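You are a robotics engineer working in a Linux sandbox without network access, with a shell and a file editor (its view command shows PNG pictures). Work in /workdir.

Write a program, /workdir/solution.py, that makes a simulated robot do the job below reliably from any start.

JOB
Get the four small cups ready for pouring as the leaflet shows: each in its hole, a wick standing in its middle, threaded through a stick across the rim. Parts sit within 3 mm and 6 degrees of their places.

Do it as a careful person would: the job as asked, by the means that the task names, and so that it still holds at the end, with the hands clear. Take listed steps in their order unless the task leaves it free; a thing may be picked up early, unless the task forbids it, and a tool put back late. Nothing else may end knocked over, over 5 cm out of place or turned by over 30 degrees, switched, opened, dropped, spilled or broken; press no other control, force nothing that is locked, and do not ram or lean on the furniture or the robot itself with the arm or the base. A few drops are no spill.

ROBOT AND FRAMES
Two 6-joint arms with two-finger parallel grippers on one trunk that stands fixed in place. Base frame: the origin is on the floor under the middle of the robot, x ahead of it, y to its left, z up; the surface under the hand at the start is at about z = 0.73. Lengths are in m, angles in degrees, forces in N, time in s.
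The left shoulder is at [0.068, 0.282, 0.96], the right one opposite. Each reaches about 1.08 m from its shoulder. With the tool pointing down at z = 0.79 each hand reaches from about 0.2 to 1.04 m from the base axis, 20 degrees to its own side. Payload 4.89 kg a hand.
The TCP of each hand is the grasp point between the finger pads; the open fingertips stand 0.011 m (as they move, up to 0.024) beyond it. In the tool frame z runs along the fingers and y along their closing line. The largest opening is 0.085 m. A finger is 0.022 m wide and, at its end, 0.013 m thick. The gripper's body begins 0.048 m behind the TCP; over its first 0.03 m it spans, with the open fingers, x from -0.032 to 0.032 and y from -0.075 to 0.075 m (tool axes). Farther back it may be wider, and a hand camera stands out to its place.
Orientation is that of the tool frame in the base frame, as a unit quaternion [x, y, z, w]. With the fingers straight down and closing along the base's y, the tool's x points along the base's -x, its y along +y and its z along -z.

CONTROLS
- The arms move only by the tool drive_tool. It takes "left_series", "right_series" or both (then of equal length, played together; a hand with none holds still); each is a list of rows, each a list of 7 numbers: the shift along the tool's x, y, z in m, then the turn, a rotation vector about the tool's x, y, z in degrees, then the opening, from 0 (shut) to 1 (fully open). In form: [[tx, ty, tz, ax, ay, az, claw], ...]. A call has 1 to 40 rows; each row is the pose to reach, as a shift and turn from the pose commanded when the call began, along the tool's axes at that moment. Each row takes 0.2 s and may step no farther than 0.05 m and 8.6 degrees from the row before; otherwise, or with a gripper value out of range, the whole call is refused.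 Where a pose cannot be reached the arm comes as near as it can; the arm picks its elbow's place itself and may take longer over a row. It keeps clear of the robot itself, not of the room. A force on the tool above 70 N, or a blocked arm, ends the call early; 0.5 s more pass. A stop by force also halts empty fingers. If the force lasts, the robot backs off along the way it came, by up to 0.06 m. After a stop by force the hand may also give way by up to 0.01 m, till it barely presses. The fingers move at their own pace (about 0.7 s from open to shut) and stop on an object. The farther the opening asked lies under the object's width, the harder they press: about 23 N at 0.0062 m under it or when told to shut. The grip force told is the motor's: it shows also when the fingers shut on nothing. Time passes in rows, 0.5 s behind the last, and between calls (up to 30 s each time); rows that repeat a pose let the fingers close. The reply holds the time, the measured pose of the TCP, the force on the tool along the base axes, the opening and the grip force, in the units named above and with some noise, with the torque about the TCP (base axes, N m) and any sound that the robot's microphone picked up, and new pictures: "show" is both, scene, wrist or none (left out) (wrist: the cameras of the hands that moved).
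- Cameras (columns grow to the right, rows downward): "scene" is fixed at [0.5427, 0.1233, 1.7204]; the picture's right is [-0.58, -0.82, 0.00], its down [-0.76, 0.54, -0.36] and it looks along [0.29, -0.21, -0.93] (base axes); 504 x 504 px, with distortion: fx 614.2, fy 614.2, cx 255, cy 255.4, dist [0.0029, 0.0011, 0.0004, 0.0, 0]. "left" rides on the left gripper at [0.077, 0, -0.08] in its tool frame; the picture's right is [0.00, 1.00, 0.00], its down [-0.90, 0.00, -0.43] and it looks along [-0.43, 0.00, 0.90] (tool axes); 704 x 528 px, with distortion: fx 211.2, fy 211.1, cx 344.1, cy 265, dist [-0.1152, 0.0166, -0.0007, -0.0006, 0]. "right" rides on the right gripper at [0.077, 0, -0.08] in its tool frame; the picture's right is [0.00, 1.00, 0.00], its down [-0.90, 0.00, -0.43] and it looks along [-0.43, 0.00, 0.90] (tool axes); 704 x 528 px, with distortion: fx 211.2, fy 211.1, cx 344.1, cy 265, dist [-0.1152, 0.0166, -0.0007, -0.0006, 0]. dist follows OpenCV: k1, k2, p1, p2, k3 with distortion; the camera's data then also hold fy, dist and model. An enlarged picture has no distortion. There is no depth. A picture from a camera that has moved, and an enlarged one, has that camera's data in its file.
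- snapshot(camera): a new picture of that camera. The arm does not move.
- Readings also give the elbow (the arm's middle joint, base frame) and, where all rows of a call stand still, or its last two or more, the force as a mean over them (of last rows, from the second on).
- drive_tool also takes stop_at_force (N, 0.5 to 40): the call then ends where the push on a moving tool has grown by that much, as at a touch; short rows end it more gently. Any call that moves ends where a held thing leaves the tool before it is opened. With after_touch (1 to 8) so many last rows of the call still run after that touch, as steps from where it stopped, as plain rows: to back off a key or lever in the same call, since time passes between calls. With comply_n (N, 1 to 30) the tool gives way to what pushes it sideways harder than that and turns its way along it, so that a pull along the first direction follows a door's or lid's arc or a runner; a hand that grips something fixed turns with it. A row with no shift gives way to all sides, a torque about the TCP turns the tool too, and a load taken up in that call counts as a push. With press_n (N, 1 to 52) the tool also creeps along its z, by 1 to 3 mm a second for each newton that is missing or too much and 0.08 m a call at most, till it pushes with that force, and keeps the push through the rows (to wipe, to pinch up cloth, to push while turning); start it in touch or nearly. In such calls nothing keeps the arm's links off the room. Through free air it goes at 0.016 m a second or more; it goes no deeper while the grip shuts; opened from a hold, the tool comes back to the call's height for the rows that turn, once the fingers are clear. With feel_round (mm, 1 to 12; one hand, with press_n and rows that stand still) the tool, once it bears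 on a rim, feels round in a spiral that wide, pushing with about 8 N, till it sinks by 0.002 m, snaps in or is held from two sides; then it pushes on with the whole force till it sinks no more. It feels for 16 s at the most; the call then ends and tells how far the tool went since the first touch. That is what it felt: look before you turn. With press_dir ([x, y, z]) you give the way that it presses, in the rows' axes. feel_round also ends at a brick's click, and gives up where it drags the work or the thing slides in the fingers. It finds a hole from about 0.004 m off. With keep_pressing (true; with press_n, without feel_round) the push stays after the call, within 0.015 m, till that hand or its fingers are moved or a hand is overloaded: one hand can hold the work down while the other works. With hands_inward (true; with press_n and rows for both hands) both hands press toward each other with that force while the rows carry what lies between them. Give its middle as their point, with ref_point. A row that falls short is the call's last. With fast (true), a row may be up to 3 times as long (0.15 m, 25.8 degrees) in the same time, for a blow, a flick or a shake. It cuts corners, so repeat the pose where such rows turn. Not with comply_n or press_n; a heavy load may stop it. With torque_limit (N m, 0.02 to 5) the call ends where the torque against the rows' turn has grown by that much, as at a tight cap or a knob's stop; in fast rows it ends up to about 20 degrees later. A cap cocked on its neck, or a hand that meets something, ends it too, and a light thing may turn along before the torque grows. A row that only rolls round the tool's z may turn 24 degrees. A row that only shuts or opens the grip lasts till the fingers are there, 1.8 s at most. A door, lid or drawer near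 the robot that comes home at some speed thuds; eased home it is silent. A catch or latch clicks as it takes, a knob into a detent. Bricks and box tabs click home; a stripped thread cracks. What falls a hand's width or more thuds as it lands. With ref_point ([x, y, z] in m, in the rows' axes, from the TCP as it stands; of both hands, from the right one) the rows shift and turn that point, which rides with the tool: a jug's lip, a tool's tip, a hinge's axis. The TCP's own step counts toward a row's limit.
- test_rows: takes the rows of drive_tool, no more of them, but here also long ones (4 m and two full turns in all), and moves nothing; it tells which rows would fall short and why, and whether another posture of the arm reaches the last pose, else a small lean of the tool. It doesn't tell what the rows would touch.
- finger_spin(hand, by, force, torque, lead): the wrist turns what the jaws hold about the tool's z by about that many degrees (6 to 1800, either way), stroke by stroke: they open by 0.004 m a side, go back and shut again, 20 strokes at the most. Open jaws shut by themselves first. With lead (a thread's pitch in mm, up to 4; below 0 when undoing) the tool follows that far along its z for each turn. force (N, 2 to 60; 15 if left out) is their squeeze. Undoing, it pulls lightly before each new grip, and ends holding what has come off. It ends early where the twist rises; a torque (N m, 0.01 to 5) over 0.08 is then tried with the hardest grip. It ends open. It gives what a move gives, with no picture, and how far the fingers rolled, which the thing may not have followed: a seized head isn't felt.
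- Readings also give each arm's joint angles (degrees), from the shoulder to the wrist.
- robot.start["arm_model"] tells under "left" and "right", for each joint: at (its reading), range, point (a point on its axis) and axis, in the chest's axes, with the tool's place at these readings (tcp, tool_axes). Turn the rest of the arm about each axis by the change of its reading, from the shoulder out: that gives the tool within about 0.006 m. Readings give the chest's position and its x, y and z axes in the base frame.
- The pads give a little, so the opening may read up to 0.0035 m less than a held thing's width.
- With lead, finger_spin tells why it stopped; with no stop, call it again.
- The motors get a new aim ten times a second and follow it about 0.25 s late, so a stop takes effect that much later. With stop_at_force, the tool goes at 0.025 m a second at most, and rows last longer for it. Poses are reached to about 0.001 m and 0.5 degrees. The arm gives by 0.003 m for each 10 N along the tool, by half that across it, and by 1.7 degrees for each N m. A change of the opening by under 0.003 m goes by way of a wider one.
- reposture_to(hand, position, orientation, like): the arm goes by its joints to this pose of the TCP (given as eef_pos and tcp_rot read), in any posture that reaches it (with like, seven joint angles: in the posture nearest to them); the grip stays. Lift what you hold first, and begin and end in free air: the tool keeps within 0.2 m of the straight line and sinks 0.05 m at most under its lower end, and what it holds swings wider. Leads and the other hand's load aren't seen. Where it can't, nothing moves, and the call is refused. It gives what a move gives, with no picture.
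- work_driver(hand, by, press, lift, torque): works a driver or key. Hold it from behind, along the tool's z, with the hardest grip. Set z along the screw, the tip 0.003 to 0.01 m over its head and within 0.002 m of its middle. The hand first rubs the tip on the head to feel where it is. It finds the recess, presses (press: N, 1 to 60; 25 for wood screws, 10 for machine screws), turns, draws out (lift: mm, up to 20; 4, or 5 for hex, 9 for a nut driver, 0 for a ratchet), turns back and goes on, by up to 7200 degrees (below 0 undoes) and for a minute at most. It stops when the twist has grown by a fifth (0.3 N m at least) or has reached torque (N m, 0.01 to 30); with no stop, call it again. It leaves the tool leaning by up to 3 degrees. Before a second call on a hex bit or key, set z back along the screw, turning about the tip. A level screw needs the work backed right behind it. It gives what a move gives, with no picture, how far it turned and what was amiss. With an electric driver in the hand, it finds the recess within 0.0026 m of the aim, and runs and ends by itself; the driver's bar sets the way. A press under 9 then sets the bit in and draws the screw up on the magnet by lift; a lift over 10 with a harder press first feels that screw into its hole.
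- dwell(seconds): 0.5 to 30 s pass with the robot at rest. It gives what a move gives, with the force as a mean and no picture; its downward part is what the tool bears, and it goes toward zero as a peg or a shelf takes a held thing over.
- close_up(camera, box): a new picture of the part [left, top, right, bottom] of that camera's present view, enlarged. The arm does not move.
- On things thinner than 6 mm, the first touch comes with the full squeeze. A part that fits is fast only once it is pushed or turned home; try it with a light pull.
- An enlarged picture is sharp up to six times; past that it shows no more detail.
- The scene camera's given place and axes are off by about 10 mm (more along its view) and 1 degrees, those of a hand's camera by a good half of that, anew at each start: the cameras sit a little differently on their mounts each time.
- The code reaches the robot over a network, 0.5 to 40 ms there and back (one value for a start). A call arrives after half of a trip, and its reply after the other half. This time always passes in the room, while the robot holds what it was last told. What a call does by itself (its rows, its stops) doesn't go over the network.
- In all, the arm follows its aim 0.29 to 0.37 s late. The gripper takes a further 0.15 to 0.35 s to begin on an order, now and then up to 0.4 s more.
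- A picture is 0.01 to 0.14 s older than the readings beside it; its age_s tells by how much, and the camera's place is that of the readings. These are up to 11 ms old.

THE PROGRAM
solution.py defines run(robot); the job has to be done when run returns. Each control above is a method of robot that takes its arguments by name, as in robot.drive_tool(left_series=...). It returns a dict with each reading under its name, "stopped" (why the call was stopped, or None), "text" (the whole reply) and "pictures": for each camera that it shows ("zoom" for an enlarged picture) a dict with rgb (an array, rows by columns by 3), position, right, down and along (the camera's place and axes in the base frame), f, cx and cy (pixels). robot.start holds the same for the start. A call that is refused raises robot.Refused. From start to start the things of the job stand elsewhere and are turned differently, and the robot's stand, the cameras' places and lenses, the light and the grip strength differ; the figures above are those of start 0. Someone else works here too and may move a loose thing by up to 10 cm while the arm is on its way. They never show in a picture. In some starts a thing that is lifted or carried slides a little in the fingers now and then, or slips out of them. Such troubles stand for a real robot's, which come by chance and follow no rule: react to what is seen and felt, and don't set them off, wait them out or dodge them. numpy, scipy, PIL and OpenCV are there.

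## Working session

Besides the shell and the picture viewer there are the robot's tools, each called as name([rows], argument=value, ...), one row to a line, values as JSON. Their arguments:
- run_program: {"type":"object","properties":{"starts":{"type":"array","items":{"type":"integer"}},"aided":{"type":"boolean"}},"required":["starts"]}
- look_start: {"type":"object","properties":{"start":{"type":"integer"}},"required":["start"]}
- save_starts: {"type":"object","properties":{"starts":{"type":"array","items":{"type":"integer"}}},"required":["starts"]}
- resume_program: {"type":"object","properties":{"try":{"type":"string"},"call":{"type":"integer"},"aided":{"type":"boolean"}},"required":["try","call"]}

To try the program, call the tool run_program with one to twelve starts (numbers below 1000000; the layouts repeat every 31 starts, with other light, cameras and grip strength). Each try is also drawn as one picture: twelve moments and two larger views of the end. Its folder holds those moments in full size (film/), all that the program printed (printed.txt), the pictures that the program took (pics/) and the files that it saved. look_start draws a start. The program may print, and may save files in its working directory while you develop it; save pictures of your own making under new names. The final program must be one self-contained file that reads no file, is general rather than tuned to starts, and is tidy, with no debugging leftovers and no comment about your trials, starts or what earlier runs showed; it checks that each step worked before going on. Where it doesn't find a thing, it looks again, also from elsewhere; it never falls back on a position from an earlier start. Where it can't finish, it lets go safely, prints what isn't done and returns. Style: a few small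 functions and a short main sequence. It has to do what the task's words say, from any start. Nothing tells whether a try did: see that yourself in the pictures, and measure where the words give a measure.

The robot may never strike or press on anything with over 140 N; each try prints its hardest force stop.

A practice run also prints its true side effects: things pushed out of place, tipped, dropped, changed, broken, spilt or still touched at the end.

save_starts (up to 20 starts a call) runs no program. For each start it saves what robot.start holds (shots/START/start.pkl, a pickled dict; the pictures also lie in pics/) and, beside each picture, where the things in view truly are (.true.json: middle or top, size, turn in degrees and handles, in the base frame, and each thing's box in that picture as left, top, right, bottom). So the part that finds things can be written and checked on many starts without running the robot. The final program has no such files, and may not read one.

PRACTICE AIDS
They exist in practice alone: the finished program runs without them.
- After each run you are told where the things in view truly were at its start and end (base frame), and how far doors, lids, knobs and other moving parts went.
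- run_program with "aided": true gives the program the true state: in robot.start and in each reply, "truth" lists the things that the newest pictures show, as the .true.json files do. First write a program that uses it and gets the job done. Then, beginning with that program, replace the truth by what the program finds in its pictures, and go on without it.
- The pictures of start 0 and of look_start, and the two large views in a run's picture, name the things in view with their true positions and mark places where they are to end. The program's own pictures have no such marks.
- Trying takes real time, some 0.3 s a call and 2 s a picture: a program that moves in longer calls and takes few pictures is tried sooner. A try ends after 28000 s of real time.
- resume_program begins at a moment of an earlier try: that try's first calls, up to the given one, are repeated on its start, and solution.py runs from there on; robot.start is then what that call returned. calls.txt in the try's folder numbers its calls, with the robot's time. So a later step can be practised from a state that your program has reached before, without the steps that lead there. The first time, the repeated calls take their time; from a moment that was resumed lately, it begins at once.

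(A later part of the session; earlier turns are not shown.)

```bash
cd /workdir && cat src/70_do.py; cat dev.py; cat ev.sh lg.sh build.sh
```

```text
# ---------------------------------------------------------------- handling

def approach(bench, hand, thing, tool, width):
    """Bring the fingers just short of a pose at a thing, and tell whether the thing has kept its place."""
    near, before = shift(*0.026 * way_out(tool)) @ tool, thing.body
    bench.travel(hand, bench.raised(tool, gripper_points(width)), width)
    if hand.feel_towards(near):
        raise Setback(f"the way to the {thing.name} is blocked")
    if not relocate(bench, thing, [hand.photograph(surroundings(before, 0.008))], LEVEL):
        raise Setback(f"the {thing.name} is not where it was")
    thing.examined = thing.clearance(before).max() < 0.0028
    return thing.examined


def pick(bench, plan):
    """Grip a thing and lift it; tell whether it was still there to be gripped."""
    hand, thing, grip = plan.hand, plan.thing, plan.grip
    tool = plan.start @ grip.tool
    out = way_out(tool)
    if not approach(bench, hand, thing, tool, grip.opening):
        return False
    hand.settle(shift(*0.026 * out) @ tool, np.eye(4), 0.001)
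    on_ground = bench.over_ground(apply(tool, hand.outline)) < 0.0015
    if hand.feel_towards(shift(*0.004 * out) @ tool) or (
            hand.feel_towards(shift(*-0.003 * on_ground * out) @ tool, 0.001) and hand.pose[2, 3] > tool[2, 3] + 0.002):
        raise Setback(f"the fingers met something beside the {thing.name}")
    hand.close_to(grip.squeeze, 10 if isinstance(thing, Cup) else 1)
    if not hand.pinches():
        hand.set_width(grip.opening)
        raise Setback(f"the fingers missed the {thing.name}")
    in_tool = inverse(hand.pose) @ plan.start
    hand.load, hand.load_in_tool, hand.grip = thing, shift(y=-in_tool[1, 3]) @ in_tool, grip
    bench.loose.remove(thing)
    bench.withdraw(hand, UP if bench.holder.overlaps(thing.body) else out)
    return True


def check_load(bench, hand, points=np.zeros((0, 3))):
    """Measure how the held thing sits in the fingers, in a view that also takes in the points."""
    thing = hand.load
    thing.pose = hand.pose @ hand.load_in_tool
    if isinstance(thing, Cup):
        thing.narrowing = min(hand.width / thing.firm_width, 1.0)
    view = hand.photograph(np.r_[surroundings(thing.body, 0.008), points])
    if not (relocate(bench, thing, [view], thing.held_slack, thing.jolts) and hand.pinches()):
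        raise Setback(f"the {thing.name} is not in the fingers as it was")
    hand.load_in_tool = inverse(view.tool) @ thing.pose
    hand.grip = hand.grip._replace(tool=inverse(hand.load_in_tool))
    return view


def aim(bench, hand, goal, index):
    """Measure the held thing and, at a station, its place in one view; gives the tool's pose for the goal."""
    thing = hand.load
    if index is None or isinstance(thing, Stick):
        check_load(bench, hand)
    else:
        base = bench.stations[index].get(Cup, bench.holder)
        view = check_load(bench, hand, apply(bench.place_for(Cup, index), block(0.04, 0.05, 0.02, 0.02)))
        relocate(bench, base, [view], UPRIGHT)
        goal = placed(goal, bench.place_for(type(thing), index)[:3, 3])
    tool = goal @ hand.grip.tool
    if isinstance(thing, Stick):
        overhang = apply(goal, Stick.hull)[:, 2].min() - apply(tool, hand.outline)[:, 2].min()
        tool = shift(z=overhang + 0.0005) @ tool
    elif bench.room(tool, hand.grip.opening, [thing]) <= 0:
        raise Setback(f"the {thing.name} has slid too far in the fingers")
    return tool


def put(bench, hand, goal, index=None):
    """Set the held thing down at a goal, which may be its place at a station."""
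    thing = hand.load
    entry, last_stop, deepest = (shift(z=height) for height in thing.stops)
    check_load(bench, hand)
    if isinstance(thing, Stick) and index is not None:
        wick, (yaw, lean) = bench.stations[index][Wick], yaw_and_lean(goal @ hand.grip.tool)
        if not relocate(bench, wick, look_closely(bench, hand, wick.body, yaw, max(-lean[1], 0)), wick.slack):
            raise Setback("a wick no longer stands in its cup")
        goal = placed(goal, bench.place_for(Stick, index)[:3, 3])
    tool = goal @ hand.grip.tool
    bench.travel(hand, bench.raised(entry @ tool, hand.outline, UP))
    for _ in range(4):
        if hand.feel_towards(entry @ tool):
            raise Setback(f"the way down for the {thing.name} is blocked")
        tool = aim(bench, hand, goal, index)
        if np.abs(rotation_vector(inverse(hand.pose) @ tool)).max() > 2 or apart(hand.pose, tool) > 0.003:
            continue
        if not hand.feel_towards(last_stop @ tool):
            hand.settle(last_stop @ tool, hand.load_in_tool, 0.0005)
            hand.feel_towards(deepest @ tool, 0.0015)
        if hand.pose[2, 3] < tool[2, 3] + 0.012:
            return release(bench, hand)
        hand.move(placed(hand.pose, np.r_[hand.pose[:2, 3], (entry @ tool)[2, 3]]))
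    raise Setback(f"the {thing.name} does not go into its place")


def release(bench, hand):
    thing, hand.load = hand.load, None
    thing.pose, thing.narrowing, thing.examined = hand.pose @ hand.load_in_tool, 1.0, False
    bench.loose.append(thing)
    hand.set_width(hand.grip.opening)
    bench.withdraw(hand)


def drag(bench, plan):
    """Press a stick down with the fingertips and draw it along."""
    hand, stick = plan.hand, plan.thing
    if approach(bench, hand, stick, plan.start, plan.grip.opening):
        if not hand.feel_towards(shift(z=-0.004) @ plan.start, 0.002):
            raise Setback("the fingertips missed the stick")
        end = shift(z=(hand.commanded - plan.start)[2, 3]) @ plan.end
        hand.follow([end], 0.0013, press_n=4.0, press_dir=(-hand.commanded[2, :3]).tolist())
        stick.pose, stick.examined, stick.drags = plan.goal, False, stick.drags + 1
    bench.withdraw(hand)


def let_go(bench):
    """Bring the hands into free air, after setting down in a free place what they hold."""
    for hand in bench.hands:
        bench.withdraw(hand, UP if hand.load else None)
        if hand.load is not None and hand.pinches():
            hand.load.pose = hand.pose @ hand.load_in_tool
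            for rest in resting_places(bench, hand.load):
                spun = stance(bench, hand, hand.load, rest, hand.grip)[1]
                if spun is not None:
                    bench.travel(hand, bench.raised(spun @ hand.grip.tool, hand.outline, UP))
                    hand.feel_towards(shift(z=-0.005) @ spun @ hand.grip.tool)
                    release(bench, hand)
                    break
        if hand.load is not None:
            hand.load = None
            hand.set_width(hand.grip.opening)


# ---------------------------------------------------------------- the job

MOST_SETBACKS, MOST_MOVES = 12, 100


def advance(bench, kind):
    """Make one move towards placing the things of a kind."""
    plan = next_plan(bench, kind)
    if plan is None:
        raise Setback(f"no {kind.__name__.lower()} is found that can be taken")
    if not plan.thing.examined:
        examine(bench, plan.hand, plan.thing)
    elif isinstance(plan, Drag):
        drag(bench, plan)
    elif pick(bench, plan):
        put(bench, plan.hand, plan.goal, plan.station)
        if plan.station is not None and not inspect(bench, plan.hand, plan.station):
            raise Setback("a thing is gone from its station")


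def work(bench):
    """Place all cups, then all wicks, then all sticks, until a last look finds every station right."""
    setbacks, informed = 0, False
    for _ in range(MOST_MOVES):
        try:
            if not informed:
                let_go(bench)
                survey(bench)
                informed = True
            if not bench.lacking(Stick) and not all(inspect(bench, bench.at_work, k) for k in range(len(CUP_ORDER))):
                raise Setback("a thing is gone from its station")
            kind = next((kind for kind in KINDS if bench.lacking(kind)), None)
            if kind is None:
                return
            advance(bench, kind)
        except Setback as setback:
            setbacks, informed = setbacks + 1, False
            if setbacks > MOST_SETBACKS:
                raise
            print(f"Looking again: {setback}.")
    raise Setback("too many moves were needed")


def finish(bench):
    """Let go, take the hands away and tell what is not done."""
    for step in (let_go, *(functools.partial(Bench.park, hand=hand) for hand in bench.hands)):
        try:
            step(bench)
        except Setback as setback:
            print(f"While clearing the hands: {setback}.")
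    for colour, station in zip(CUP_ORDER, bench.stations):
        for kind in KINDS:
            if kind not in station:
                print(f"Not done: the {kind.__name__.lower()} at the {colour} cup's hole.")


def run(robot):
    bench = Bench(robot)
    try:
        find_holder(bench)
        bench.park(bench.hands[1])
        for hand in bench.hands:
            calibrate_camera(bench, hand)
        work(bench)
    except Setback as setback:
        print(f"Giving up: {setback}.")
    finish(bench)


# ================================================================ development wrapper
import pickle, time, traceback
np.set_printoptions(precision=1, suppress=True, linewidth=200)
_run = run
MOST_SETBACKS = 4
DEV = dict(log=[], truth=[], bench=None, t0=time.time(), calls=0)
def pp(T): return '(%.1f %.1f %.1f y%.1f t%.1f)' % (*T[:3, 3] * 1000, heading(T[:3, 0]), angle_between(T[:3, 2], UP))
def true_of(thing):
    key = {Cup: 'paper cup', Wick: 'wick', Stick: 'stick', Holder: 'holder', Board: 'board', Leaflet: 'leaflet'}[type(thing)]
    c = apply(thing.pose, {Cup: 0.031, Wick: 0.045, Holder: -0.014}.get(type(thing), 0) * UP)
    T = [t for t in DEV['truth'] if key in t['name']]
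    if not T: return ''
    t = min(T, key=lambda t: np.linalg.norm(c - t['centre']))
    return 'err %s true y%s t%s' % ((c - t['centre']) * 1000, t['yaw'], t['tilt'])
class Spy:
    def __init__(s, robot): s.robot = robot
    def __getattr__(s, k): return getattr(s.robot, k)
    def close_up(s, **k):
        s.last = s.robot.close_up(**k)
        DEV['now'] = s.last.get('truth', [])
        DEV['truth'] = DEV['now'] + ([t for t in DEV['truth'] if not any(u['name'] == t['name'] and np.linalg.norm(np.subtract(u['centre'], t['centre'])) < 0.002 for u in DEV['now'])] if DEV.get('keep') else [])
        return s.last
    def drive_tool(s, **k):
        r = s.robot.drive_tool(**k); DEV['calls'] += 1; DEV['clock'] = r['clock']
        DEV['n'] = DEV.get('n', 0) + 1
        if r['stopped'] and 'changed by as much' not in str(r['stopped']):
            side = 'left' if 'left_series' in k else 'right'
            print('      stop:', str(r['stopped'])[:90], np.array(r[side + '_eef_pos']) * 1000, r[side + '_wrist_force'])
        if r['stopped']: DEV['touch'] = DEV['calls']
        extra = [l for l in r['text'].splitlines() if 'sound' in l.lower() or 'short' in l.lower() or 'reach' in l.lower()]
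        if extra: print('      text:', ' | '.join(extra)[:200])
        return r
_photo = Hand.photograph
def photograph(s, points):
    v = _photo(s, points); DEV['calls'] += 1
    p = dict(s.robot.last['pictures']['zoom']); p['jpg'] = cv2.imencode('.png', p.pop('rgb'))[1]
    v.index = len(DEV['log'])
    DEV['log'].append(dict(side=s.side, pic=p, tool=v.tool, width=s.width, truth=DEV['now'], mount=s.mount_error, call=DEV['calls'], name=''))
    return v
Hand.photograph = photograph
def traced(name, before=None, after=None):
    f = globals()[name]
    def g(*a, **k):
        if before: before(*a, **k)
        t = time.process_time(); r = f(*a, **k); DEV['dt'] = time.process_time() - t
        if after: after(r, *a, **k)
        return r
    globals()[name] = g
def _bf(r, thing, *a, **k): DEV['share'] = r[0]; DEV.setdefault('shares', []).append(r[0])
traced('best_fit', after=_bf)
def _rel(r, bench, thing, views, *a, **k):
    if not hasattr(views[0], 'index'): return
    held = any(h.load is thing for h in bench.hands)
    h = views[0].hand
    extra = ''
    if held:
        d = inverse(views[0].tool) @ thing.pose
        extra = ' in-hand change %s %s w%.1f' % ((d - h.load_in_tool)[:3, 3] * 1000, rotation_vector(d @ inverse(h.load_in_tool)), h.width * 1000)
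    print('    see', 'held' if held else '', thing.name, [v.index for v in views], r, '/'.join('%.2f' % x for x in DEV.pop('shares')[-2:]), pp(thing.pose), true_of(thing) + extra)
    for v in views: DEV['log'][v.index].setdefault('fits', []).append((type(thing).__name__, thing.pose, getattr(thing, 'narrowing', 1)))
traced('relocate', after=_rel)
traced('relocate_at', after=_rel)
traced('find_level', after=lambda r, thing, *a, **k: print('  level', type(thing).__name__, '%.2f' % r[0], pp(r[1])))
traced('find_holder', after=lambda r, b: print('  holder %.2f' % DEV['share'], pp(b.holder.pose)))
traced('calibrate', after=lambda r, h, H, V, *a: print('  cal', h.side, pp(r), '%.2f' % support(H, r, V)[0], h.mount_error[:3, 3] * 1000, rotation_vector(h.mount_error)))
def _stock(r, b, views, area):
    print('  stock %.0fs' % DEV['dt'], 'views', views[0].index, 'call', DEV['calls'], 'missing', [b.missing(k) for k in KINDS])
    DEV['keep'] = False; DEV.pop('shares', 0)
traced('take_stock', after=_stock)
def _admit(b, things):
    for t in things:
        if not any(coincide(t, o) for o in b.things): print('    found', t.name, pp(t.pose), true_of(t))
traced('admit', before=_admit)
traced('sweep', before=lambda *a, **k: DEV.update(keep=True))
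def _plan(p, b, kind):
    if p is None: print('  plan none %.0fs' % DEV['dt']); return
    if not p.thing.examined: return
    g = p.grip
    if isinstance(p, Drag): print('  DRAG', p.hand.side, pp(p.thing.pose), '->', pp(p.goal), yaw_and_lean(p.start), 'call', DEV['calls']); return
    y, l = yaw_and_lean(p.start @ g.tool); y2, l2 = yaw_and_lean(p.goal @ g.tool)
    print('  plan %.0fs c%.1f' % (DEV['dt'], p.cost), p.hand.side, p.thing.name, '->', p.station if p.station is not None else pp(p.goal), 'grip', g.tool[:3, 3] * 1000, 'open %.0f' % (g.opening * 1000), 'yaw/lean %.0f %.0f -> %.0f %.0f' % (y, np.linalg.norm(l), y2, np.linalg.norm(l2)), 'call', DEV['calls'])
traced('next_plan', after=_plan)
traced('pick', after=lambda r, b, p: print('    picked w%.1f f%.1f' % (p.hand.width * 1000, p.hand.reply[p.hand.side + '_gripper_force']), 'vs plan', (inverse(p.hand.load_in_tool) - p.grip.tool)[:3, 3] * 1000) if r else print('    MOVED before the pick'))
def _aim(r, *a): DEV['aim'] = r
traced('aim', after=_aim)
traced('release', before=lambda b, h: print('    release at', (h.pose - DEV.get('aim', h.pose))[:3, 3] * 1000, 'touch' if DEV.get('touch') == DEV['calls'] else 'no touch', 'call', DEV['calls']))
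traced('sits_right', after=lambda r, b, t, i, tol: print('  => %s %d %s' % (t.name, i, r), (t.middle - b.place_for(Cup, i)[:3, 3])[:2] * 1000, 'new' if tol < 0.0028 else 'old'))
def run(robot):
    try:
        _run(Spy(robot))
    except Exception:
        traceback.print_exc(); print(traceback.format_exc())
    pickle.dump(DEV['log'], open('log.pkl', 'wb'))
    print('real %.0f cpu %.0f clock %.0f calls %d pictures %d' % (time.time() - DEV['t0'], time.process_time(), DEV['clock'], DEV['calls'], len(DEV['log'])))
#!/bin/bash
# only the events out of the ordinary
for r in "$@"; do echo "== $r"; grep -n "stop:\|text:\|False\|Looking\|Giving\|MOVED\|DRAG\|stock\|none\|Not done\|Error\|-> (\|^real" runs/$r/printed.txt | sed 's/ in-hand change/ ih/; s/; the commanded pose is now the//; s/stopped in row/row/' | cut -c1-175; done
#!/bin/bash
# short log: drop routine good lines
grep -v "see  holder\|True \[.*old$" runs/$1/printed.txt | sed 's/ in-hand change/ ih/; s/ true y[-0-9.]* / /' | cut -c1-${2:-170}
#!/bin/bash
cd /workdir
if [ "$1" = final ]; then cat src/*.py > solution.py; else cat src/*.py dev.py $1 > solution.py; fi
python3 -c "import solution" && wc -l solution.py
```

```bash
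cd /workdir && ./ev.sh 017_start14 017_start8; cat t19.py; cat tp.py
```

```text
== 017_start14
22:  stock 25s views 11 call 65 missing [0, 0, 0]
26:      stop: row 10 (right hand): the held thing left the tool; the commanded pose is now th [895.3 -95.5 799.7] [-0.2, 0.1, 1.4]
27:      stop: row 2 (right hand): the held thing left the tool [895.4 -95.8 798.7] [-0.8, -0.2, 1.1]
50:      stop: row 10 (right hand): the held thing left the tool; the commanded pose is now th [ 964.9 -231.3  796.1] [-0.2, 0.2, -0.1]
62:      stop: row 10 (left hand): the held thing left the tool [964.5 -18.7 789.2] [0.4, -0.1, 0.7]
74:      text: left hand out of reach, approached as far as the arm can: row 6 (row 6: joint 3 at its end (1 is at the shoulder); short by 0.008 m and 2.0 degrees)
75:      text: left hand out of reach, approached as far as the arm can: row 3 (row 3: joint 3 at its end (1 is at the shoulder); short by 0.007 m and 0.0 degrees)
82:      text: left hand out of reach, approached as far as the arm can: row 8 (row 8: joint 3 at its end (1 is at the shoulder); short by 0.024 m and 3.0 degrees)
83:      text: left hand out of reach, approached as far as the arm can: row 4 (row 4: joint 3 at its end (1 is at the shoulder); short by 0.005 m and 1.0 degrees)
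85:Looking again: test drop.
110:  stock 62s views 70 call 286 missing [0, 0, 0]
146:  => wick 3 False [-1.9 -0.3] new
160:  plan 6s c3.8 right stick -> (890.1 -141.0 740.3 y90.0 t0.0) grip [27.6  0.  23.7] open 28 yaw/lean 90 8 -> 90 8 call 389
168:  plan 3s c3.7 right stick -> (889.3 -60.5 740.3 y30.0 t0.0) grip [ 7.5  0.  24. ] open 23 yaw/lean -7 8 -> 30 8 call 420
174:  plan none 2s
175:Looking again: no wick is found that can be taken.
200:  stock 16s views 129 call 489 missing [0, 0, 0]
260:  DRAG right (889.6 -60.7 740.3 y29.9 t0.0) -> (902.1 -82.4 740.3 y29.9 t0.0) (np.float64(119.86273960465272), array([ 0.,  0., -0.])) call 616
263:  DRAG right (897.3 -75.5 740.3 y28.3 t0.0) -> (909.1 -97.5 740.3 y28.3 t0.0) (np.float64(118.32197315610132), array([ 0.,  0., -0.])) call 626
308:real 1750 cpu 194 clock 1341 calls 679 pictures 199
== 017_start8
22:  stock 55s views 9 call 62 missing [0, 0, 0]
37:      stop: row 10 (left hand): the held thing left the tool [844.3 119.8 801.5] [0.0, 0.1, 0.1]
60:      stop: row 8 (left hand): the held thing left the tool  [845.8  36.4 846.3] [1.2, 0.2, -2.7]
61:Looking again: the left hand was stopped: row 8 (left hand): the held thing left the tool measured one.
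84:  stock 37s views 59 call 212 missing [0, 0, 0]
88:      stop: row 3 (left hand): the held thing left the tool  [844.6  36.5 801.9] [-0.1, 0.3, 0.6]
103:      text: left hand out of reach, approached as far as the arm can: row 8 (row 8: joint 3 at its end (1 is at the shoulder); short by 0.024 m and 3.0 degrees)
104:      text: left hand out of reach, approached as far as the arm can: row 5 (row 5: joint 3 at its end (1 is at the shoulder); short by 0.005 m and 1.0 degrees)
109:Looking again: test drop.
134:    see  wick [115, 116] False 0.34 (1048.5 134.8 728.7 y1.9 t92.5) err [149.6 160.3 -57.3] true y-6.0 t0
136:  stock 43s views 97 call 335 missing [0, 0, 0]
173:  plan none 3s
174:Looking again: no wick is found that can be taken.
199:  stock 55s views 142 call 441 missing [0, 0, 0]
200:  plan none 4s
201:Looking again: no wick is found that can be taken.
226:  stock 48s views 164 call 489 missing [0, 0, 0]
227:  plan none 3s
228:Giving up: no wick is found that can be taken.
229:Not done: the stick at the orange cup's hole.
230:Not done: the stick at the green cup's hole.
231:Not done: the wick at the blue cup's hole.
232:Not done: the stick at the blue cup's hole.
233:Not done: the stick at the yellow cup's hole.
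234:real 1354 cpu 284 clock 958 calls 493 pictures 178
from tp import *
rs=np.random.RandomState(int(sys.argv[1]))
for n in range(int(sys.argv[2])):
    i=rs.randint(31);b=layout(i);H=b.holder.position
    b.loose=[t for t in b.loose if isinstance(t,Stick)]
    for j in range(4):
        x=Cup(CUP_ORDER[j]);x.pose=b.place_for(Cup,j);b.stations[j][Cup]=x
    k=rs.randint(4)
    for j in range(4):
        if j!=k: x=Wick();x.pose=b.place_for(Wick,j);b.stations[j][Wick]=x
    while True:
        p=np.r_[H[:2]+[rs.uniform(-0.1,0.2),rs.uniform(-0.15,0.35)],0.73+0.0088];yaw=rs.uniform(-180,180)
        w=Wick(shift(*p)@turn(z=yaw)@turn(y=94.8)@shift(z=-0.0))
        on=b.board.overlaps(w.body) if False else b.board.clearance(w.body).min()<0.001
        if on:
            w.pose=shift(z=0.009)@w.pose
            if b.board.clearance(w.body-0.003*UP*0)[[0,1,2,3,4,5,6,7,12]].min()>0.003 or np.abs(apply(inverse(b.board.pose),w.body)[:,:2]).max(0)[0]>0.105 or np.abs(apply(inverse(b.board.pose),w.body)[:,1]).max()>0.305: continue
        if is_free(b,w,w.pose,0.001) and b.leaflet.clearance(w.body).min()>0 and w.body[:,0].min()>H[0]-0.135: break
    w.examined=True;b.loose.append(w);out=[];t0=time.time()
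    for _ in range(4):
        q=next_plan(b,Wick)
        if q is None: out.append('NONE');break
        y,l=yaw_and_lean(q.start@q.grip.tool);y2,l2=yaw_and_lean(q.goal@q.grip.tool)
        out.append('%s c%.1f z%.0f %.0f/%.0f->%.0f/%.0f %s'%(q.hand.side[0],q.cost,q.grip.tool[2,3]*1000,y,np.linalg.norm(l),y2,np.linalg.norm(l2),'OK' if q.station is not None else pp(q.goal)))
        if q.station is not None: break
        q.thing.pose=q.goal;let_rest(b,q.thing)
    print(i,((p-H)[:2]*1000).round(),round(yaw),'%.0fs'%(time.time()-t0),' | '.join(out),flush=True)
from dv import *
import json
def layout(i,seed=0):
    T={}
    for c in ['scene','left','right']:
        for t in json.load(open(f'shots/{i}/pics/000_{c}.true.json'))['things']: T[(t['name'],tuple(t['centre']))]=t
    T=list(T.values())
    b=Bench.__new__(Bench);b.hands=[FH('left'),FH('right')];b.stations=[{} for _ in range(4)];b.at_work=None;b.loose=[]
    h=[t for t in T if 'holder' in t['name']][0]['centre']
    b.holder=Holder(shift(*h[:2],0.767));b.board=Board(shift(h[0]+0.048,h[1]-0.015,0.739))
    b.hands[1].wall=h[1]-ROOM_TO_THE_RIGHT
    l=[t for t in T if 'leaflet' in t['name']]
    b.leaflet=Leaflet(shift(h[0]+0.235,h[1]+0.02,0.733)) if not l else Leaflet(shift(*l[0]['centre'][:2],0.733)@turn(z=l[0]['yaw']+90)@shift(x=-0.098))
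    cols=list(np.random.RandomState(i+seed).permutation(CUP_ORDER))
    for t in T:
        if 'paper cup' in t['name']: th=Cup(str(cols.pop()));c=0.031
        elif 'wick' in t['name']: th=Wick();c=0.045
        elif 'stick' in t['name']: th=Stick();c=0
        else: continue
        P=[shift(*t['centre'])@turn(*t['tilt']*np.array([np.cos(a),np.sin(a),0]))@turn(z=t['yaw'])@shift(z=-c) for a in np.radians(np.arange(0,360,3))]
        def score(p):
            B=apply(p,th.hull);s=abs(B[:,2].min()-t['foot_top_z'][0])+abs(B[:,2].max()-t['foot_top_z'][1]) if 'foot_top_z' in t and c==0 else 0
            return s+2*max(-b.over_ground(B),0)+abs(np.ptp(B[:,2])-t['size'][2])*(c==0)*0
        th.pose=min(P,key=score);th.examined=True;th.t=t;let_rest(b,th);b.loose.append(th)
    return b
def play(i,b=None):
    b=b or layout(i);out=[];t0=time.time()
    n=[sum(isinstance(t,k) for t in b.loose) for k in KINDS]
    for k,m in zip(KINDS,n):
        for _ in range(12):
            if 4-len(b.lacking(k))>=min(m,4-len(b.lacking(KINDS[max(KINDS.index(k)-1,0)])) if k is not Cup else m): break
            if k is not Cup:
                for j in b.lacking(KINDS[KINDS.index(k)-1]):
                    kk=KINDS[KINDS.index(k)-1];x=Cup(CUP_ORDER[j]) if kk is Cup else Wick();x.pose=b.place_for(kk,j);b.stations[j][kk]=x
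            p=next_plan(b,k)
            if p is None: out.append('NONE(%s)'%[(pp(t.pose)) for t in b.loose if isinstance(t,k)]);break
            if isinstance(p,Drag):
                w=(p.end-p.start)[:3,3];s=p.thing;out.append('DRAG(%s t%d %s %.0f)'%(p.hand.side[0],angle_between(s.pose[:3,2],UP),(w[:2]*1000).round(),wrapped(heading(p.goal[:3,0])-heading(s.pose[:3,0]))))
                s.pose=p.goal;s.drags+=1;continue
            ROOM=leeway(b,p.hand,p.thing,p.start,p.grip)
            p.thing.pose=p.goal;let_rest(b,p.thing) if p.station is None else 0
            out.append('%s%s%s:%.1f'%(type(p.thing).__name__[0],p.hand.side[0],'REL(%s)'%pp(p.goal) if p.station is None else p.station,p.cost)+('/%.1f'%(1000*ROOM) if k is Stick else ''))
            if p.station is not None: b.loose.remove(p.thing);b.stations[p.station][k]=p.thing
    print(i,n,'%.0fs'%(time.time()-t0),' '.join(out),flush=True)
if __name__=='__main__':
    for i in map(int,sys.argv[1:]): play(i)
```

run_program(starts=[4,17,0,29], aided=true)

```text
start 4: the program ran to its end; ended at 801 s after 434 calls; force stops 0; side effects: none; picture: runs/018_start4/film.png
truly, at the start (base frame, m): small paper cup middle [0.895, -0.047, 0.77], turned 0.0 degrees; long wick middle [0.77, 0.245, 0.784], turned 0.0 degrees; drilled craft stick middle [0.724, -0.245, 0.739], turned -113.0 degrees; small paper cup middle [0.895, 0.12, 0.77], turned 40.0 degrees; long wick middle [0.813, 0.197, 0.784], turned 0.0 degrees; drilled craft stick middle [0.784, -0.33, 0.739], turned -138.0 degrees; small paper cup middle [0.895, -0.13, 0.77], turned 80.0 degrees; long wick middle [0.856, 0.245, 0.784], turned 0.0 degrees; drilled craft stick middle [0.942, -0.208, 0.74], turned -179.0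 degrees; small paper cup middle [0.895, 0.037, 0.77], turned 120.0 degrees; long wick middle [0.899, 0.197, 0.784], turned 0.0 degrees; drilled craft stick middle [0.946, -0.321, 0.737], turned 89.0 degrees; polka dot cup holder middle [0.787, -0.005, 0.753], turned -90.0 degrees; cup board middle [0.835, -0.02, 0.74], turned -90.0 degrees
truly, at the end (base frame, m): small paper cup middle [0.787, 0.119, 0.778], turned 4.0 degrees; long wick middle [0.787, -0.129, 0.797], turned -12.0 degrees; drilled craft stick middle [0.787, 0.037, 0.811], turned -180.0 degrees; small paper cup middle [0.787, 0.037, 0.778], turned 41.0 degrees; long wick middle [0.787, 0.12, 0.797], turned 3.0 degrees; drilled craft stick middle [0.787, 0.119, 0.811], turned -180.0 degrees; small paper cup middle [0.787, -0.048, 0.778], turned 94.0 degrees; long wick middle [0.787, 0.037, 0.797], turned -12.0 degrees; drilled craft stick middle [0.787, -0.047, 0.811], turned 180.0 degrees; small paper cup middle [0.787, -0.129, 0.778], turned 123.0 degrees; long wick middle [0.787, -0.047, 0.797], turned -11.0 degrees; drilled craft stick middle [0.787, -0.129, 0.811], turned 0.0 degrees
 t0.0) err [-0.4  0.2 -0.1] true y0.0 t0
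    see  yellow cup [137, 138] True 0.54/0.56 (787.5 -128.2 747.4 y-29.9 t0.0) err [0.5 0.8 0.4] true y123.0 t0
    see  wick [137, 138] True 0.80 (786.7 -128.8 752.4 y-30.0 t0.0) err [-0.3  0.2  0.4] true y-12.0 t0
  => yellow cup 3 True [0.6 1.2] old
  => wick 3 True [-0.2  0.6] old
  => stick 3 True [0.7 0.6] new
    see  holder [139, 140] True 0.82 (787.0 -5.1 767.2 y0.0 t0.0) err [-0.  -0.1  0.2] true y-90.0 t0
    see  stick [139, 140] True 0.76 (787.7 119.6 810.8 y0.2 t0.0) err [ 0.7  0.6 -0.2] true y-180.0 t0
    see  orange cup [139, 140] True 0.64 (786.5 119.4 747.3 y30.1 t0.0) err [-0.5  0.4  0.3] true y4.0 t0
    see  wick [139, 140] True 0.81 (786.8 119.8 752.3 y-14.9 t0.0) err [-0.2 -0.2  0.3] true y3.0 t0
  => orange cup 0 True [-0.4  0. ] old
  => wick 0 True [-0.1  0.4] old
  => stick 0 True [1.7 0.2] old
    see  holder [141, 142] True 0.81 (787.0 -4.9 767.2 y0.1 t0.0) err [-0.   0.1  0.2] true y-90.0 t0
    see  stick [141, 142] True 0.70/0.77 (787.1 37.4 810.8 y0.3 t0.0) err [ 0.1  0.4 -0.2] true y-180.0 t0
    see  green cup [141, 142] True 0.67 (786.9 37.4 747.3 y-30.1 t0.0) err [-0.1  0.4  0.3] true y41.0 t0
    see  wick [141, 142] True 0.79 (786.5 37.0 752.3 y-30.0 t0.0) err [-0.5 -0.   0.3] true y-12.0 t0
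  => green cup 1 True [0.  0.8] old
  => wick 1 True [-0.4  0.4] old
  => stick 1 True [1.2 0.8] old
    see  holder [143, 144] True 0.79 (786.9 -4.9 767.2 y0.1 t0.0) err [-0.1  0.1  0.2] true y-90.0 t0
    see  stick [143, 144] True 0.71/0.77 (787.7 -47.1 810.9 y-0.1 t0.0) err [ 0.7 -0.1 -0.1] true y180.0 t0
    see  blue cup [143, 144] True 0.61/0.56 (786.9 -47.6 747.4 y30.3 t0.0) err [-0.1  0.4  0.4] true y94.0 t0
    see  wick [143, 144] True 0.69 (786.8 -46.9 752.4 y-29.7 t0.0) err [-0.2  0.1  0.4] true y-11.0 t0
  => blue cup 2 True [-0.1 -1.3] old
  => wick 2 True [-0.1 -0.5] old
  => stick 2 True [ 1.7 -0.8] old
    see  holder [145, 146] True 0.72 (786.9 -5.1 767.2 y0.1 t0.0) err [-0.1 -0.1  0.2] true y-90.0 t0
    see  stick [145, 146] True 0.71/0.77 (786.6 -128.8 810.9 y-0.2 t0.0) err [-0.4  0.2 -0.1] true y0.0 t0
    see  yellow cup [145, 146] True 0.52/0.59 (787.1 -129.1 747.4 y-29.9 t0.0) err [ 0.1 -0.1  0.4] true y123.0 t0
    see  wick [145, 146] True 0.72 (787.1 -128.8 752.4 y-30.0 t0.0) err [0.1 0.2 0.4] true y-12.0 t0
  => yellow cup 3 True [-0.1  0.5] old
  => wick 3 True [-0.   0.8] old
  => stick 3 True [0.5 0.8] old
real 1173 cpu 147 clock 801 calls 434 pictures 147

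start 17: the program ran to its end; ended at 1211 s after 674 calls; force stops 0; side effects: none; picture: runs/018_start17/film.png
truly, at the start (base frame, m): small paper cup middle [0.895, -0.096, 0.77], turned 0.0 degrees; long wick middle [0.77, 0.195, 0.784], turned 0.0 degrees; drilled craft stick middle [0.762, -0.358, 0.74], turned -24.0 degrees; small paper cup middle [0.877, 0.063, 0.77], turned -5.0 degrees; long wick middle [0.813, 0.147, 0.784], turned 0.0 degrees; drilled craft stick middle [0.811, -0.31, 0.752], turned -90.0 degrees; small paper cup middle [0.939, -0.196, 0.77], turned -146.0 degrees; long wick middle [0.856, 0.195, 0.784], turned 0.0 degrees; drilled craft stick middle [0.909, -0.407, 0.737], turned -112.0 degrees; small paper cup middle [0.974, -0.063, 0.756], turned -68.0 degrees; long wick middle [0.899, 0.147, 0.784], turned 0.0 degrees; drilled craft stick middle [0.984, -0.382, 0.732], turned 71.0 degrees; polka dot cup holder middle [0.787, -0.055, 0.753], turned -90.0 degrees; cup board middle [0.835, -0.07, 0.74], turned -90.0 degrees
truly, at the end (base frame, m): small paper cup middle [0.786, 0.069, 0.778], turned 13.0 degrees; long wick middle [0.787, 0.069, 0.797], turned -12.0 degrees; drilled craft stick middle [0.786, -0.097, 0.811], turned 0.0 degrees; small paper cup middle [0.787, -0.013, 0.778], turned -6.0 degrees; long wick middle [0.788, -0.18, 0.797], turned -27.0 degrees; drilled craft stick middle [0.787, 0.069, 0.811], turned -180.0 degrees; small paper cup middle [0.786, -0.097, 0.778], turned -129.0 degrees; long wick middle [0.786, -0.013, 0.797], turned -13.0 degrees; drilled craft stick middle [0.786, -0.012, 0.811], turned 179.0 degrees; small paper cup middle [0.787, -0.18, 0.778],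 turned 114.0 degrees; long wick middle [0.787, -0.097, 0.797], turned -12.0 degrees; drilled craft stick middle [0.787, -0.18, 0.811], turned 0.0 degrees
-0.2 t0.0) err [-0.3  0.8  0.6] true y0.0 t0
    see  yellow cup [231, 232] True 0.66 (786.5 -179.2 748.1 y29.7 t0.0) err [-0.5  0.8  1.1] true y114.0 t0
    see  wick [231, 232] True 0.78 (787.3 -179.6 753.1 y-45.0 t0.0) err [-0.7  0.4  1.1] true y-27.0 t0
  => yellow cup 3 True [-0.3  0.1] old
  => wick 3 True [ 0.4 -0.3] old
  => stick 3 True [0.8 0.1] new
    see  holder [233, 234] True 0.86 (786.9 -55.0 768.0 y-0.0 t0.0) err [-0.1  0.   1. ] true y-90.0 t0
    see  stick [233, 234] True 0.73/0.79 (786.9 69.3 811.6 y0.2 t0.0) err [-0.1  0.3  0.6] true y-180.0 t0
    see  orange cup [233, 234] True 0.66 (786.5 69.5 748.1 y29.9 t0.0) err [0.5 0.5 1.1] true y13.0 t0
    see  wick [233, 234] True 0.73 (787.2 69.0 753.1 y-29.5 t0.0) err [0.2 0.  1.1] true y-12.0 t0
  => orange cup 0 True [-0.4 -0. ] old
  => wick 0 True [ 0.3 -0.5] old
  => stick 0 True [ 1.  -0.2] old
    see  holder [235, 236] True 0.81 (786.8 -55.1 768.0 y-0.1 t0.0) err [-0.2 -0.1  1. ] true y-90.0 t0
    see  stick [235, 236] True 0.76 (785.7 -11.8 811.6 y-0.7 t0.0) err [-0.3  0.2  0.6] true y179.0 t0
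    see  green cup [235, 236] True 0.72 (786.7 -12.8 748.1 y-30.2 t0.0) err [-0.3  0.2  1.1] true y-6.0 t0
    see  wick [235, 236] True 0.68 (786.2 -12.3 753.1 y-30.3 t0.0) err [0.2 0.7 1.1] true y-13.0 t0
  => green cup 1 True [-0.1  0.8] old
  => wick 1 True [-0.6  1.3] old
  => stick 1 True [-0.2  1.8] old
    see  holder [237, 238] True 0.83 (786.9 -54.8 768.0 y-0.0 t0.0) err [-0.1  0.2  1. ] true y-90.0 t0
    see  stick [237, 238] True 0.74/0.77 (785.8 -97.0 811.6 y0.4 t0.0) err [-0.2 -0.   0.6] true y0.0 t0
    see  blue cup [237, 238] True 0.65 (786.2 -96.3 748.1 y30.1 t0.0) err [0.2 0.7 1.1] true y-129.0 t0
    see  wick [237, 238] True 0.73 (786.5 -96.6 753.1 y29.9 t0.0) err [-0.5  0.4  1.1] true y-12.0 t0
  => blue cup 2 True [-0.7 -0. ] old
  => wick 2 True [-0.4 -0.3] old
  => stick 2 True [-0.1 -0.7] old
    see  holder [239, 240] True 0.80 (786.8 -54.6 768.0 y0.0 t0.0) err [-0.2  0.4  1. ] true y-90.0 t0
    see  stick [239, 240] True 0.74/0.75 (786.7 -179.2 811.6 y-0.0 t0.0) err [-0.3  0.8  0.6] true y0.0 t0
    see  yellow cup [239, 240] True 0.68 (786.6 -179.4 748.1 y29.7 t0.0) err [-0.4  0.6  1.1] true y114.0 t0
    see  wick [239, 240] True 0.73 (787.5 -179.6 753.1 y-45.0 t0.0) err [-0.5  0.4  1.1] true y-27.0 t0
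  => yellow cup 3 True [-0.2 -0.3] old
  => wick 3 True [ 0.6 -0.5] old
  => stick 3 True [ 0.8 -0.2] old
real 1666 cpu 196 clock 1211 calls 674 pictures 241

start 0: the program ran to its end; ended at 748 s after 411 calls; force stops 0; side effects: none; picture: runs/018_start0/film.png
truly, at the start (base frame, m): small paper cup middle [0.895, -0.046, 0.77], turned 0.0 degrees; long wick middle [0.77, 0.245, 0.784], turned 0.0 degrees; drilled craft stick middle [0.705, -0.357, 0.732], turned 101.0 degrees; small paper cup middle [0.895, 0.12, 0.77], turned 40.0 degrees; long wick middle [0.813, 0.197, 0.784], turned 0.0 degrees; drilled craft stick middle [0.803, -0.332, 0.736], turned 0.0 degrees; small paper cup middle [0.895, -0.129, 0.77], turned 80.0 degrees; long wick middle [0.856, 0.245, 0.784], turned 0.0 degrees; drilled craft stick middle [0.999, -0.315, 0.732], turned -118.0 degrees; small paper cup middle [0.895, 0.037, 0.77], turned 120.0 degrees; long wick middle [0.899, 0.197, 0.784], turned 0.0 degrees; drilled craft stick middle [0.958, -0.215, 0.738], turned -39.0 degrees; polka dot cup holder middle [0.787, -0.005, 0.753], turned -90.0 degrees
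truly, at the end (base frame, m): small paper cup middle [0.787, 0.119, 0.778], turned 2.0 degrees; long wick middle [0.787, -0.047, 0.797], turned -12.0 degrees; drilled craft stick middle [0.788, 0.119, 0.811], turned -180.0 degrees; small paper cup middle [0.787, 0.036, 0.778], turned 42.0 degrees; long wick middle [0.786, -0.129, 0.797], turned -12.0 degrees; drilled craft stick middle [0.785, -0.129, 0.811], turned 0.0 degrees; small paper cup middle [0.787, -0.046, 0.778], turned 94.0 degrees; long wick middle [0.788, 0.036, 0.797], turned -12.0 degrees; drilled craft stick middle [0.789, 0.037, 0.811], turned 180.0 degrees; small paper cup middle [0.786, -0.129, 0.778], turned 122.0 degrees; long wick middle [0.787, 0.119, 0.797], turned 3.0 degrees; drilled craft stick middle [0.788, -0.046, 0.811], turned -1.0 degrees
810.2 y-0.0 t0.0) err [-0.1  0.1 -0.8] true y0.0 t0
    see  yellow cup [118, 119] True 0.69 (785.8 -128.7 746.7 y-30.1 t0.0) err [-0.2  0.3 -0.3] true y122.0 t0
    see  wick [118, 119] True 0.70 (785.6 -129.2 751.7 y-30.1 t0.0) err [-0.4 -0.2 -0.3] true y-12.0 t1
  => yellow cup 3 True [-1.   0.8] old
  => wick 3 True [-1.1  0.2] old
  => stick 3 True [-1.   0.5] new
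    see  holder [120, 121] True 0.79 (787.2 -5.3 766.6 y0.1 t0.0) err [ 0.2 -0.3 -0.4] true y-90.0 t0
    see  stick [120, 121] True 0.78 (787.5 118.8 810.1 y0.2 t0.0) err [-0.5 -0.2 -0.9] true y-180.0 t0
    see  orange cup [120, 121] True 0.70 (786.7 119.1 746.6 y29.9 t0.0) err [-0.3  0.1 -0.4] true y2.0 t0
    see  wick [120, 121] True 0.71 (787.5 118.7 751.6 y-15.0 t0.0) err [ 0.5 -0.3 -0.4] true y3.0 t0
  => orange cup 0 True [-0.3 -0.1] old
  => wick 0 True [ 0.5 -0.5] old
  => stick 0 True [ 1.4 -0.5] old
    see  holder [122, 123] True 0.73 (786.8 -5.2 766.6 y0.1 t0.0) err [-0.2 -0.2 -0.4] true y-90.0 t0
    see  stick [122, 123] True 0.79 (787.8 36.7 810.2 y0.2 t0.0) err [-1.2 -0.3 -0.8] true y180.0 t0
    see  green cup [122, 123] True 0.69 (787.0 36.4 746.7 y-29.9 t0.0) err [-0.   0.4 -0.3] true y42.0 t0
    see  wick [122, 123] True 0.75 (787.3 35.9 751.7 y-29.9 t0.0) err [-0.7 -0.1 -0.3] true y-12.0 t0
  => green cup 1 True [0.2 0.1] old
  => wick 1 True [ 0.6 -0.4] old
  => stick 1 True [2.  0.3] old
    see  holder [124, 125] True 0.82 (786.7 -4.9 766.6 y0.1 t0.0) err [-0.3  0.1 -0.4] true y-90.0 t0
    see  stick [124, 125] True 0.72/0.75 (787.9 -46.2 810.2 y-0.5 t0.0) err [-0.1 -0.2 -0.8] true y-1.0 t0
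    see  blue cup [124, 125] True 0.66 (786.7 -45.8 746.7 y30.1 t0.0) err [-0.3  0.2 -0.3] true y94.0 t0
    see  wick [124, 125] True 0.74 (787.0 -47.0 751.7 y-29.9 t0.0) err [ 0.   0.  -0.3] true y-12.0 t0
  => blue cup 2 True [-0.   0.6] old
  => wick 2 True [ 0.2 -0.6] old
  => stick 2 True [2.1 0.2] old
    see  holder [126, 127] True 0.80 (786.4 -4.9 766.6 y0.2 t0.0) err [-0.6  0.1 -0.4] true y-90.0 t0
    see  stick [126, 127] True 0.73/0.79 (784.1 -128.9 810.2 y-0.0 t0.0) err [-0.9  0.1 -0.8] true y0.0 t0
    see  yellow cup [126, 127] True 0.67 (785.8 -128.6 746.7 y-30.1 t0.0) err [-0.2  0.4 -0.3] true y122.0 t0
    see  wick [126, 127] True 0.70 (785.5 -129.3 751.7 y-30.1 t0.0) err [-0.5 -0.3 -0.3] true y-12.0 t1
  => yellow cup 3 True [-0.9  0.7] old
  => wick 3 True [-1.2  0.1] old
  => stick 3 True [-1.7  0.4] old
real 1048 cpu 66 clock 748 calls 411 pictures 128

start 29: the program ran to its end; ended at 924 s after 526 calls; force stops 0; side effects: none; picture: runs/018_start29/film.png
truly, at the start (base frame, m): small paper cup middle [0.845, -0.146, 0.77], turned 0.0 degrees; long wick middle [0.72, 0.145, 0.784], turned 0.0 degrees; drilled craft stick middle [0.684, -0.374, 0.74], turned -152.0 degrees; small paper cup middle [0.845, 0.02, 0.77], turned 40.0 degrees; long wick middle [0.763, 0.097, 0.784], turned 0.0 degrees; drilled craft stick middle [0.921, -0.414, 0.736], turned 128.0 degrees; small paper cup middle [0.908, -0.238, 0.766], turned -116.0 degrees; long wick middle [0.806, 0.145, 0.784], turned 0.0 degrees; drilled craft stick middle [0.864, -0.361, 0.74], turned 177.0 degrees; small paper cup middle [0.845, -0.063, 0.77], turned 120.0 degrees; long wick middle [0.849, 0.097, 0.784], turned 0.0 degrees; drilled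 craft stick middle [0.873, -0.459, 0.736], turned 52.0 degrees; polka dot cup holder middle [0.737, -0.105, 0.753], turned -90.0 degrees
truly, at the end (base frame, m): small paper cup middle [0.737, 0.02, 0.778], turned 3.0 degrees; long wick middle [0.737, -0.147, 0.797], turned -22.0 degrees; drilled craft stick middle [0.737, -0.064, 0.811], turned 179.0 degrees; small paper cup middle [0.737, -0.063, 0.778], turned 41.0 degrees; long wick middle [0.737, -0.063, 0.797], turned -4.0 degrees; drilled craft stick middle [0.735, 0.019, 0.811], turned 179.0 degrees; small paper cup middle [0.736, -0.147, 0.778], turned -101.0 degrees; long wick middle [0.737, -0.229, 0.797], turned -27.0 degrees; drilled craft stick middle [0.737, -0.147, 0.811], turned 180.0 degrees; small paper cup middle [0.737, -0.23, 0.778], turned 120.0 degrees; long wick middle [0.736, 0.02, 0.797], turned -4.0 degrees; drilled craft stick middle [0.736, -0.23, 0.811], turned 0.0 degrees; polka dot cup holder middle [0.737, -0.105, 0.753], turned -90.0 degrees
810.7 y-0.1 t0.0) err [ 0.   0.4 -0.3] true y0.0 t0
    see  yellow cup [156, 157] True 0.69 (737.0 -230.3 747.2 y29.7 t0.0) err [ 0.  -0.3  0.2] true y120.0 t0
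    see  wick [156, 157] True 0.77 (736.7 -229.7 752.2 y-45.0 t0.0) err [-0.3 -0.7  0.2] true y-27.0 t0
  => yellow cup 3 True [-0.4 -0.9] old
  => wick 3 True [-0.7 -0.2] old
  => stick 3 True [-0.4 -0.2] new
    see  holder [158, 159] True 0.79 (736.8 -105.1 767.1 y-0.3 t0.0) err [-0.2 -0.1  0.1] true y-90.0 t0
    see  stick [158, 159] True 0.78 (735.1 19.7 810.6 y-1.1 t0.0) err [ 0.1  0.7 -0.4] true y179.0 t0
    see  orange cup [158, 159] True 0.75 (737.2 19.9 747.1 y30.0 t0.0) err [ 0.2 -0.1  0.1] true y3.0 t0
    see  wick [158, 159] True 0.75 (736.4 19.5 752.1 y29.7 t0.0) err [ 0.4 -0.5  0.1] true y-4.0 t0
  => orange cup 0 True [-0.2  0.5] old
  => wick 0 True [-1.   0.1] old
  => stick 0 True [-1.2  0.2] old
    see  holder [160, 161] True 0.81 (737.4 -105.3 767.1 y-0.2 t0.0) err [ 0.4 -0.3  0.1] true y-90.0 t0
    see  stick [160, 161] True 0.77 (736.8 -63.7 810.7 y-0.8 t0.0) err [-0.2  0.3 -0.3] true y179.0 t0
    see  green cup [160, 161] True 0.75 (737.6 -62.7 747.2 y-30.4 t0.0) err [0.6 0.3 0.2] true y41.0 t0
    see  wick [160, 161] True 0.75 (737.5 -63.7 752.2 y-30.4 t0.0) err [ 0.5 -0.7  0.2] true y-4.0 t0
  => green cup 1 True [0.1 1.1] old
  => wick 1 True [-0.   0.2] old
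  => stick 1 True [0.3 0.1] old
    see  holder [162, 163] True 0.84 (737.3 -105.1 767.1 y-0.2 t0.0) err [ 0.3 -0.1  0.1] true y-90.0 t0
    see  stick [162, 163] True 0.77 (736.4 -146.9 810.7 y-0.3 t0.0) err [-0.6  0.1 -0.3] true y180.0 t0
    see  blue cup [162, 163] True 0.72 (736.5 -146.4 747.2 y30.1 t0.0) err [0.5 0.6 0.2] true y-101.0 t0
    see  wick [162, 163] True 0.79 (736.8 -146.9 752.2 y-45.2 t0.0) err [-0.2  0.1  0.2] true y-22.0 t0
  => blue cup 2 True [-0.6  0.2] old
  => wick 2 True [-0.3 -0.3] old
  => stick 2 True [ 0.3 -0.2] old
    see  holder [164, 165] True 0.84 (737.5 -104.6 767.1 y-0.2 t0.0) err [0.5 0.4 0.1] true y-90.0 t0
    see  stick [164, 165] True 0.78 (735.7 -229.5 810.7 y-0.1 t0.0) err [-0.3  0.5 -0.3] true y0.0 t0
    see  yellow cup [164, 165] True 0.76 (736.8 -230.1 747.2 y29.7 t0.0) err [-0.2 -0.1  0.2] true y120.0 t0
    see  wick [164, 165] True 0.80 (736.5 -229.5 752.2 y-45.0 t0.0) err [-0.5 -0.5  0.2] true y-27.0 t0
  => yellow cup 3 True [-0.3 -1. ] old
  => wick 3 True [-0.6 -0.4] old
  => stick 3 True [-0.5 -0.4] old
real 1366 cpu 196 clock 924 calls 526 pictures 166
```

```bash
cd /workdir; ./ev.sh 018_start4 018_start17 018_start0 018_start29
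```

```text
== 018_start4
22:  stock 75s views 10 call 63 missing [0, 0, 0]
26:      stop: row 10 (right hand): the held thing left the tool; the commanded pose is now th [894.7 -46.5 800.4] [-0.5, 0.8, 0.2]
49:      stop: row 10 (right hand): the held thing left the tool; the commanded pose is now th [ 894.9 -129.2  801.3] [0.7, 0.2, 0.7]
61:      stop: row 10 (left hand): the held thing left the tool [894.7  36.8 800. ] [-0.3, -0.5, 1.5]
164:  DRAG right (945.2 -321.1 736.9 y89.7 t26.9) -> (970.2 -321.2 731.7 y119.7 t0.0) (np.float64(-0.32363779314977925), array([-0., -0.,  0.])) call 332
166:    see  stick [108, 109] False 0.20 (970.2 -321.2 731.7 y119.7 t0.0) err [20.2 -0.2 -0.3] true y90.0 t0
167:Looking again: the stick is not where it was.
195:  stock 13s views 118 call 385 missing [0, 0, 0]
239:real 1173 cpu 147 clock 801 calls 434 pictures 147
== 018_start17
22:  stock 26s views 9 call 62 missing [0, 0, 0]
48:      stop: row 10 (right hand): the held thing left the tool; the commanded pose is now th [ 938.9 -196.3  801.6] [-0.2, 0.0, 0.8]
58:  plan 2s c8.3 right yellow cup -> (889.9 -189.3 763.6 y-90.0 t84.0) grip [ 0.  0. 56.] open 76 yaw/lean -15 26 -> -90 21 call 143
60:      stop: row 10 (right hand): the held thing left the tool; the commanded pose is now th [997.9 -67.2 761. ] [0.8, 0.8, 2.7]
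61:      stop: row 8 (right hand): the held thing left the tool [995.5 -79.2 807.2] [-2.5, 1.2, 3.6]
62:Looking again: the right hand was stopped: row 8 (right hand): the held thing left the tool measured one.
85:  stock 30s views 59 call 209 missing [0, 0, 0]
86:  plan none 1s
87:Looking again: no cup is found that can be taken.
110:  stock 19s views 85 call 265 missing [0, 0, 0]
112:  plan 2s c8.5 right yellow cup -> (889.9 -189.3 763.6 y-90.0 t84.0) grip [ 0.  0. 56.] open 76 yaw/lean -23 25 -> -90 21 call 270
114:      stop: row 8 (right hand): the held thing left the tool [ 993.3 -128.   811.9] [-0.9, -0.6, 0.7]
115:Looking again: the right hand was stopped: row 8 (right hand): the held thing left the tool measured one.
138:  stock 27s views 114 call 336 missing [0, 0, 0]
139:  plan none 0s
140:Looking again: no cup is found that can be taken.
163:  stock 28s views 140 call 392 missing [0, 0, 0]
165:  plan 2s c11.3 right yellow cup -> (889.9 -189.3 763.6 y-90.0 t84.0) grip [ 0.  0. 40.] open 76 yaw/lean -18 25 -> -90 21 call 397
205:  => wick 2 False [-1.5  1.1] new
330:real 1666 cpu 196 clock 1211 calls 674 pictures 241
== 018_start0
22:  stock 26s views 9 call 62 missing [0, 0, 0]
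26:      stop: row 10 (right hand): the held thing left the tool; the commanded pose is now th [895.  -45.7 800.5] [0.0, 0.1, 0.0]
60:      stop: row 10 (left hand): the held thing left the tool [895.5  36.6 801.2] [-0.3, 0.6, 1.6]
65:      stop: row 7 (left hand): the held thing left the tool  [ 786.1 -128.8  805.9] [-0.9, 0.6, 1.0]
167:  DRAG right (802.8 -331.9 735.9 y0.1 t33.1) -> (802.9 -356.9 731.1 y0.1 t0.0) (np.float64(90.0813810248106), array([ 0.,  0., -0.])) call 351
213:real 1048 cpu 66 clock 748 calls 411 pictures 128
== 018_start29
22:  stock 54s views 11 call 65 missing [0, 0, 0]
71:Looking again: the way down for the wick is blocked.
97:  stock 84s views 69 call 260 missing [0, 0, 1]
99:  stock 5s views 89 call 285 missing [0, 0, 0]
237:real 1366 cpu 196 clock 924 calls 526 pictures 166
```

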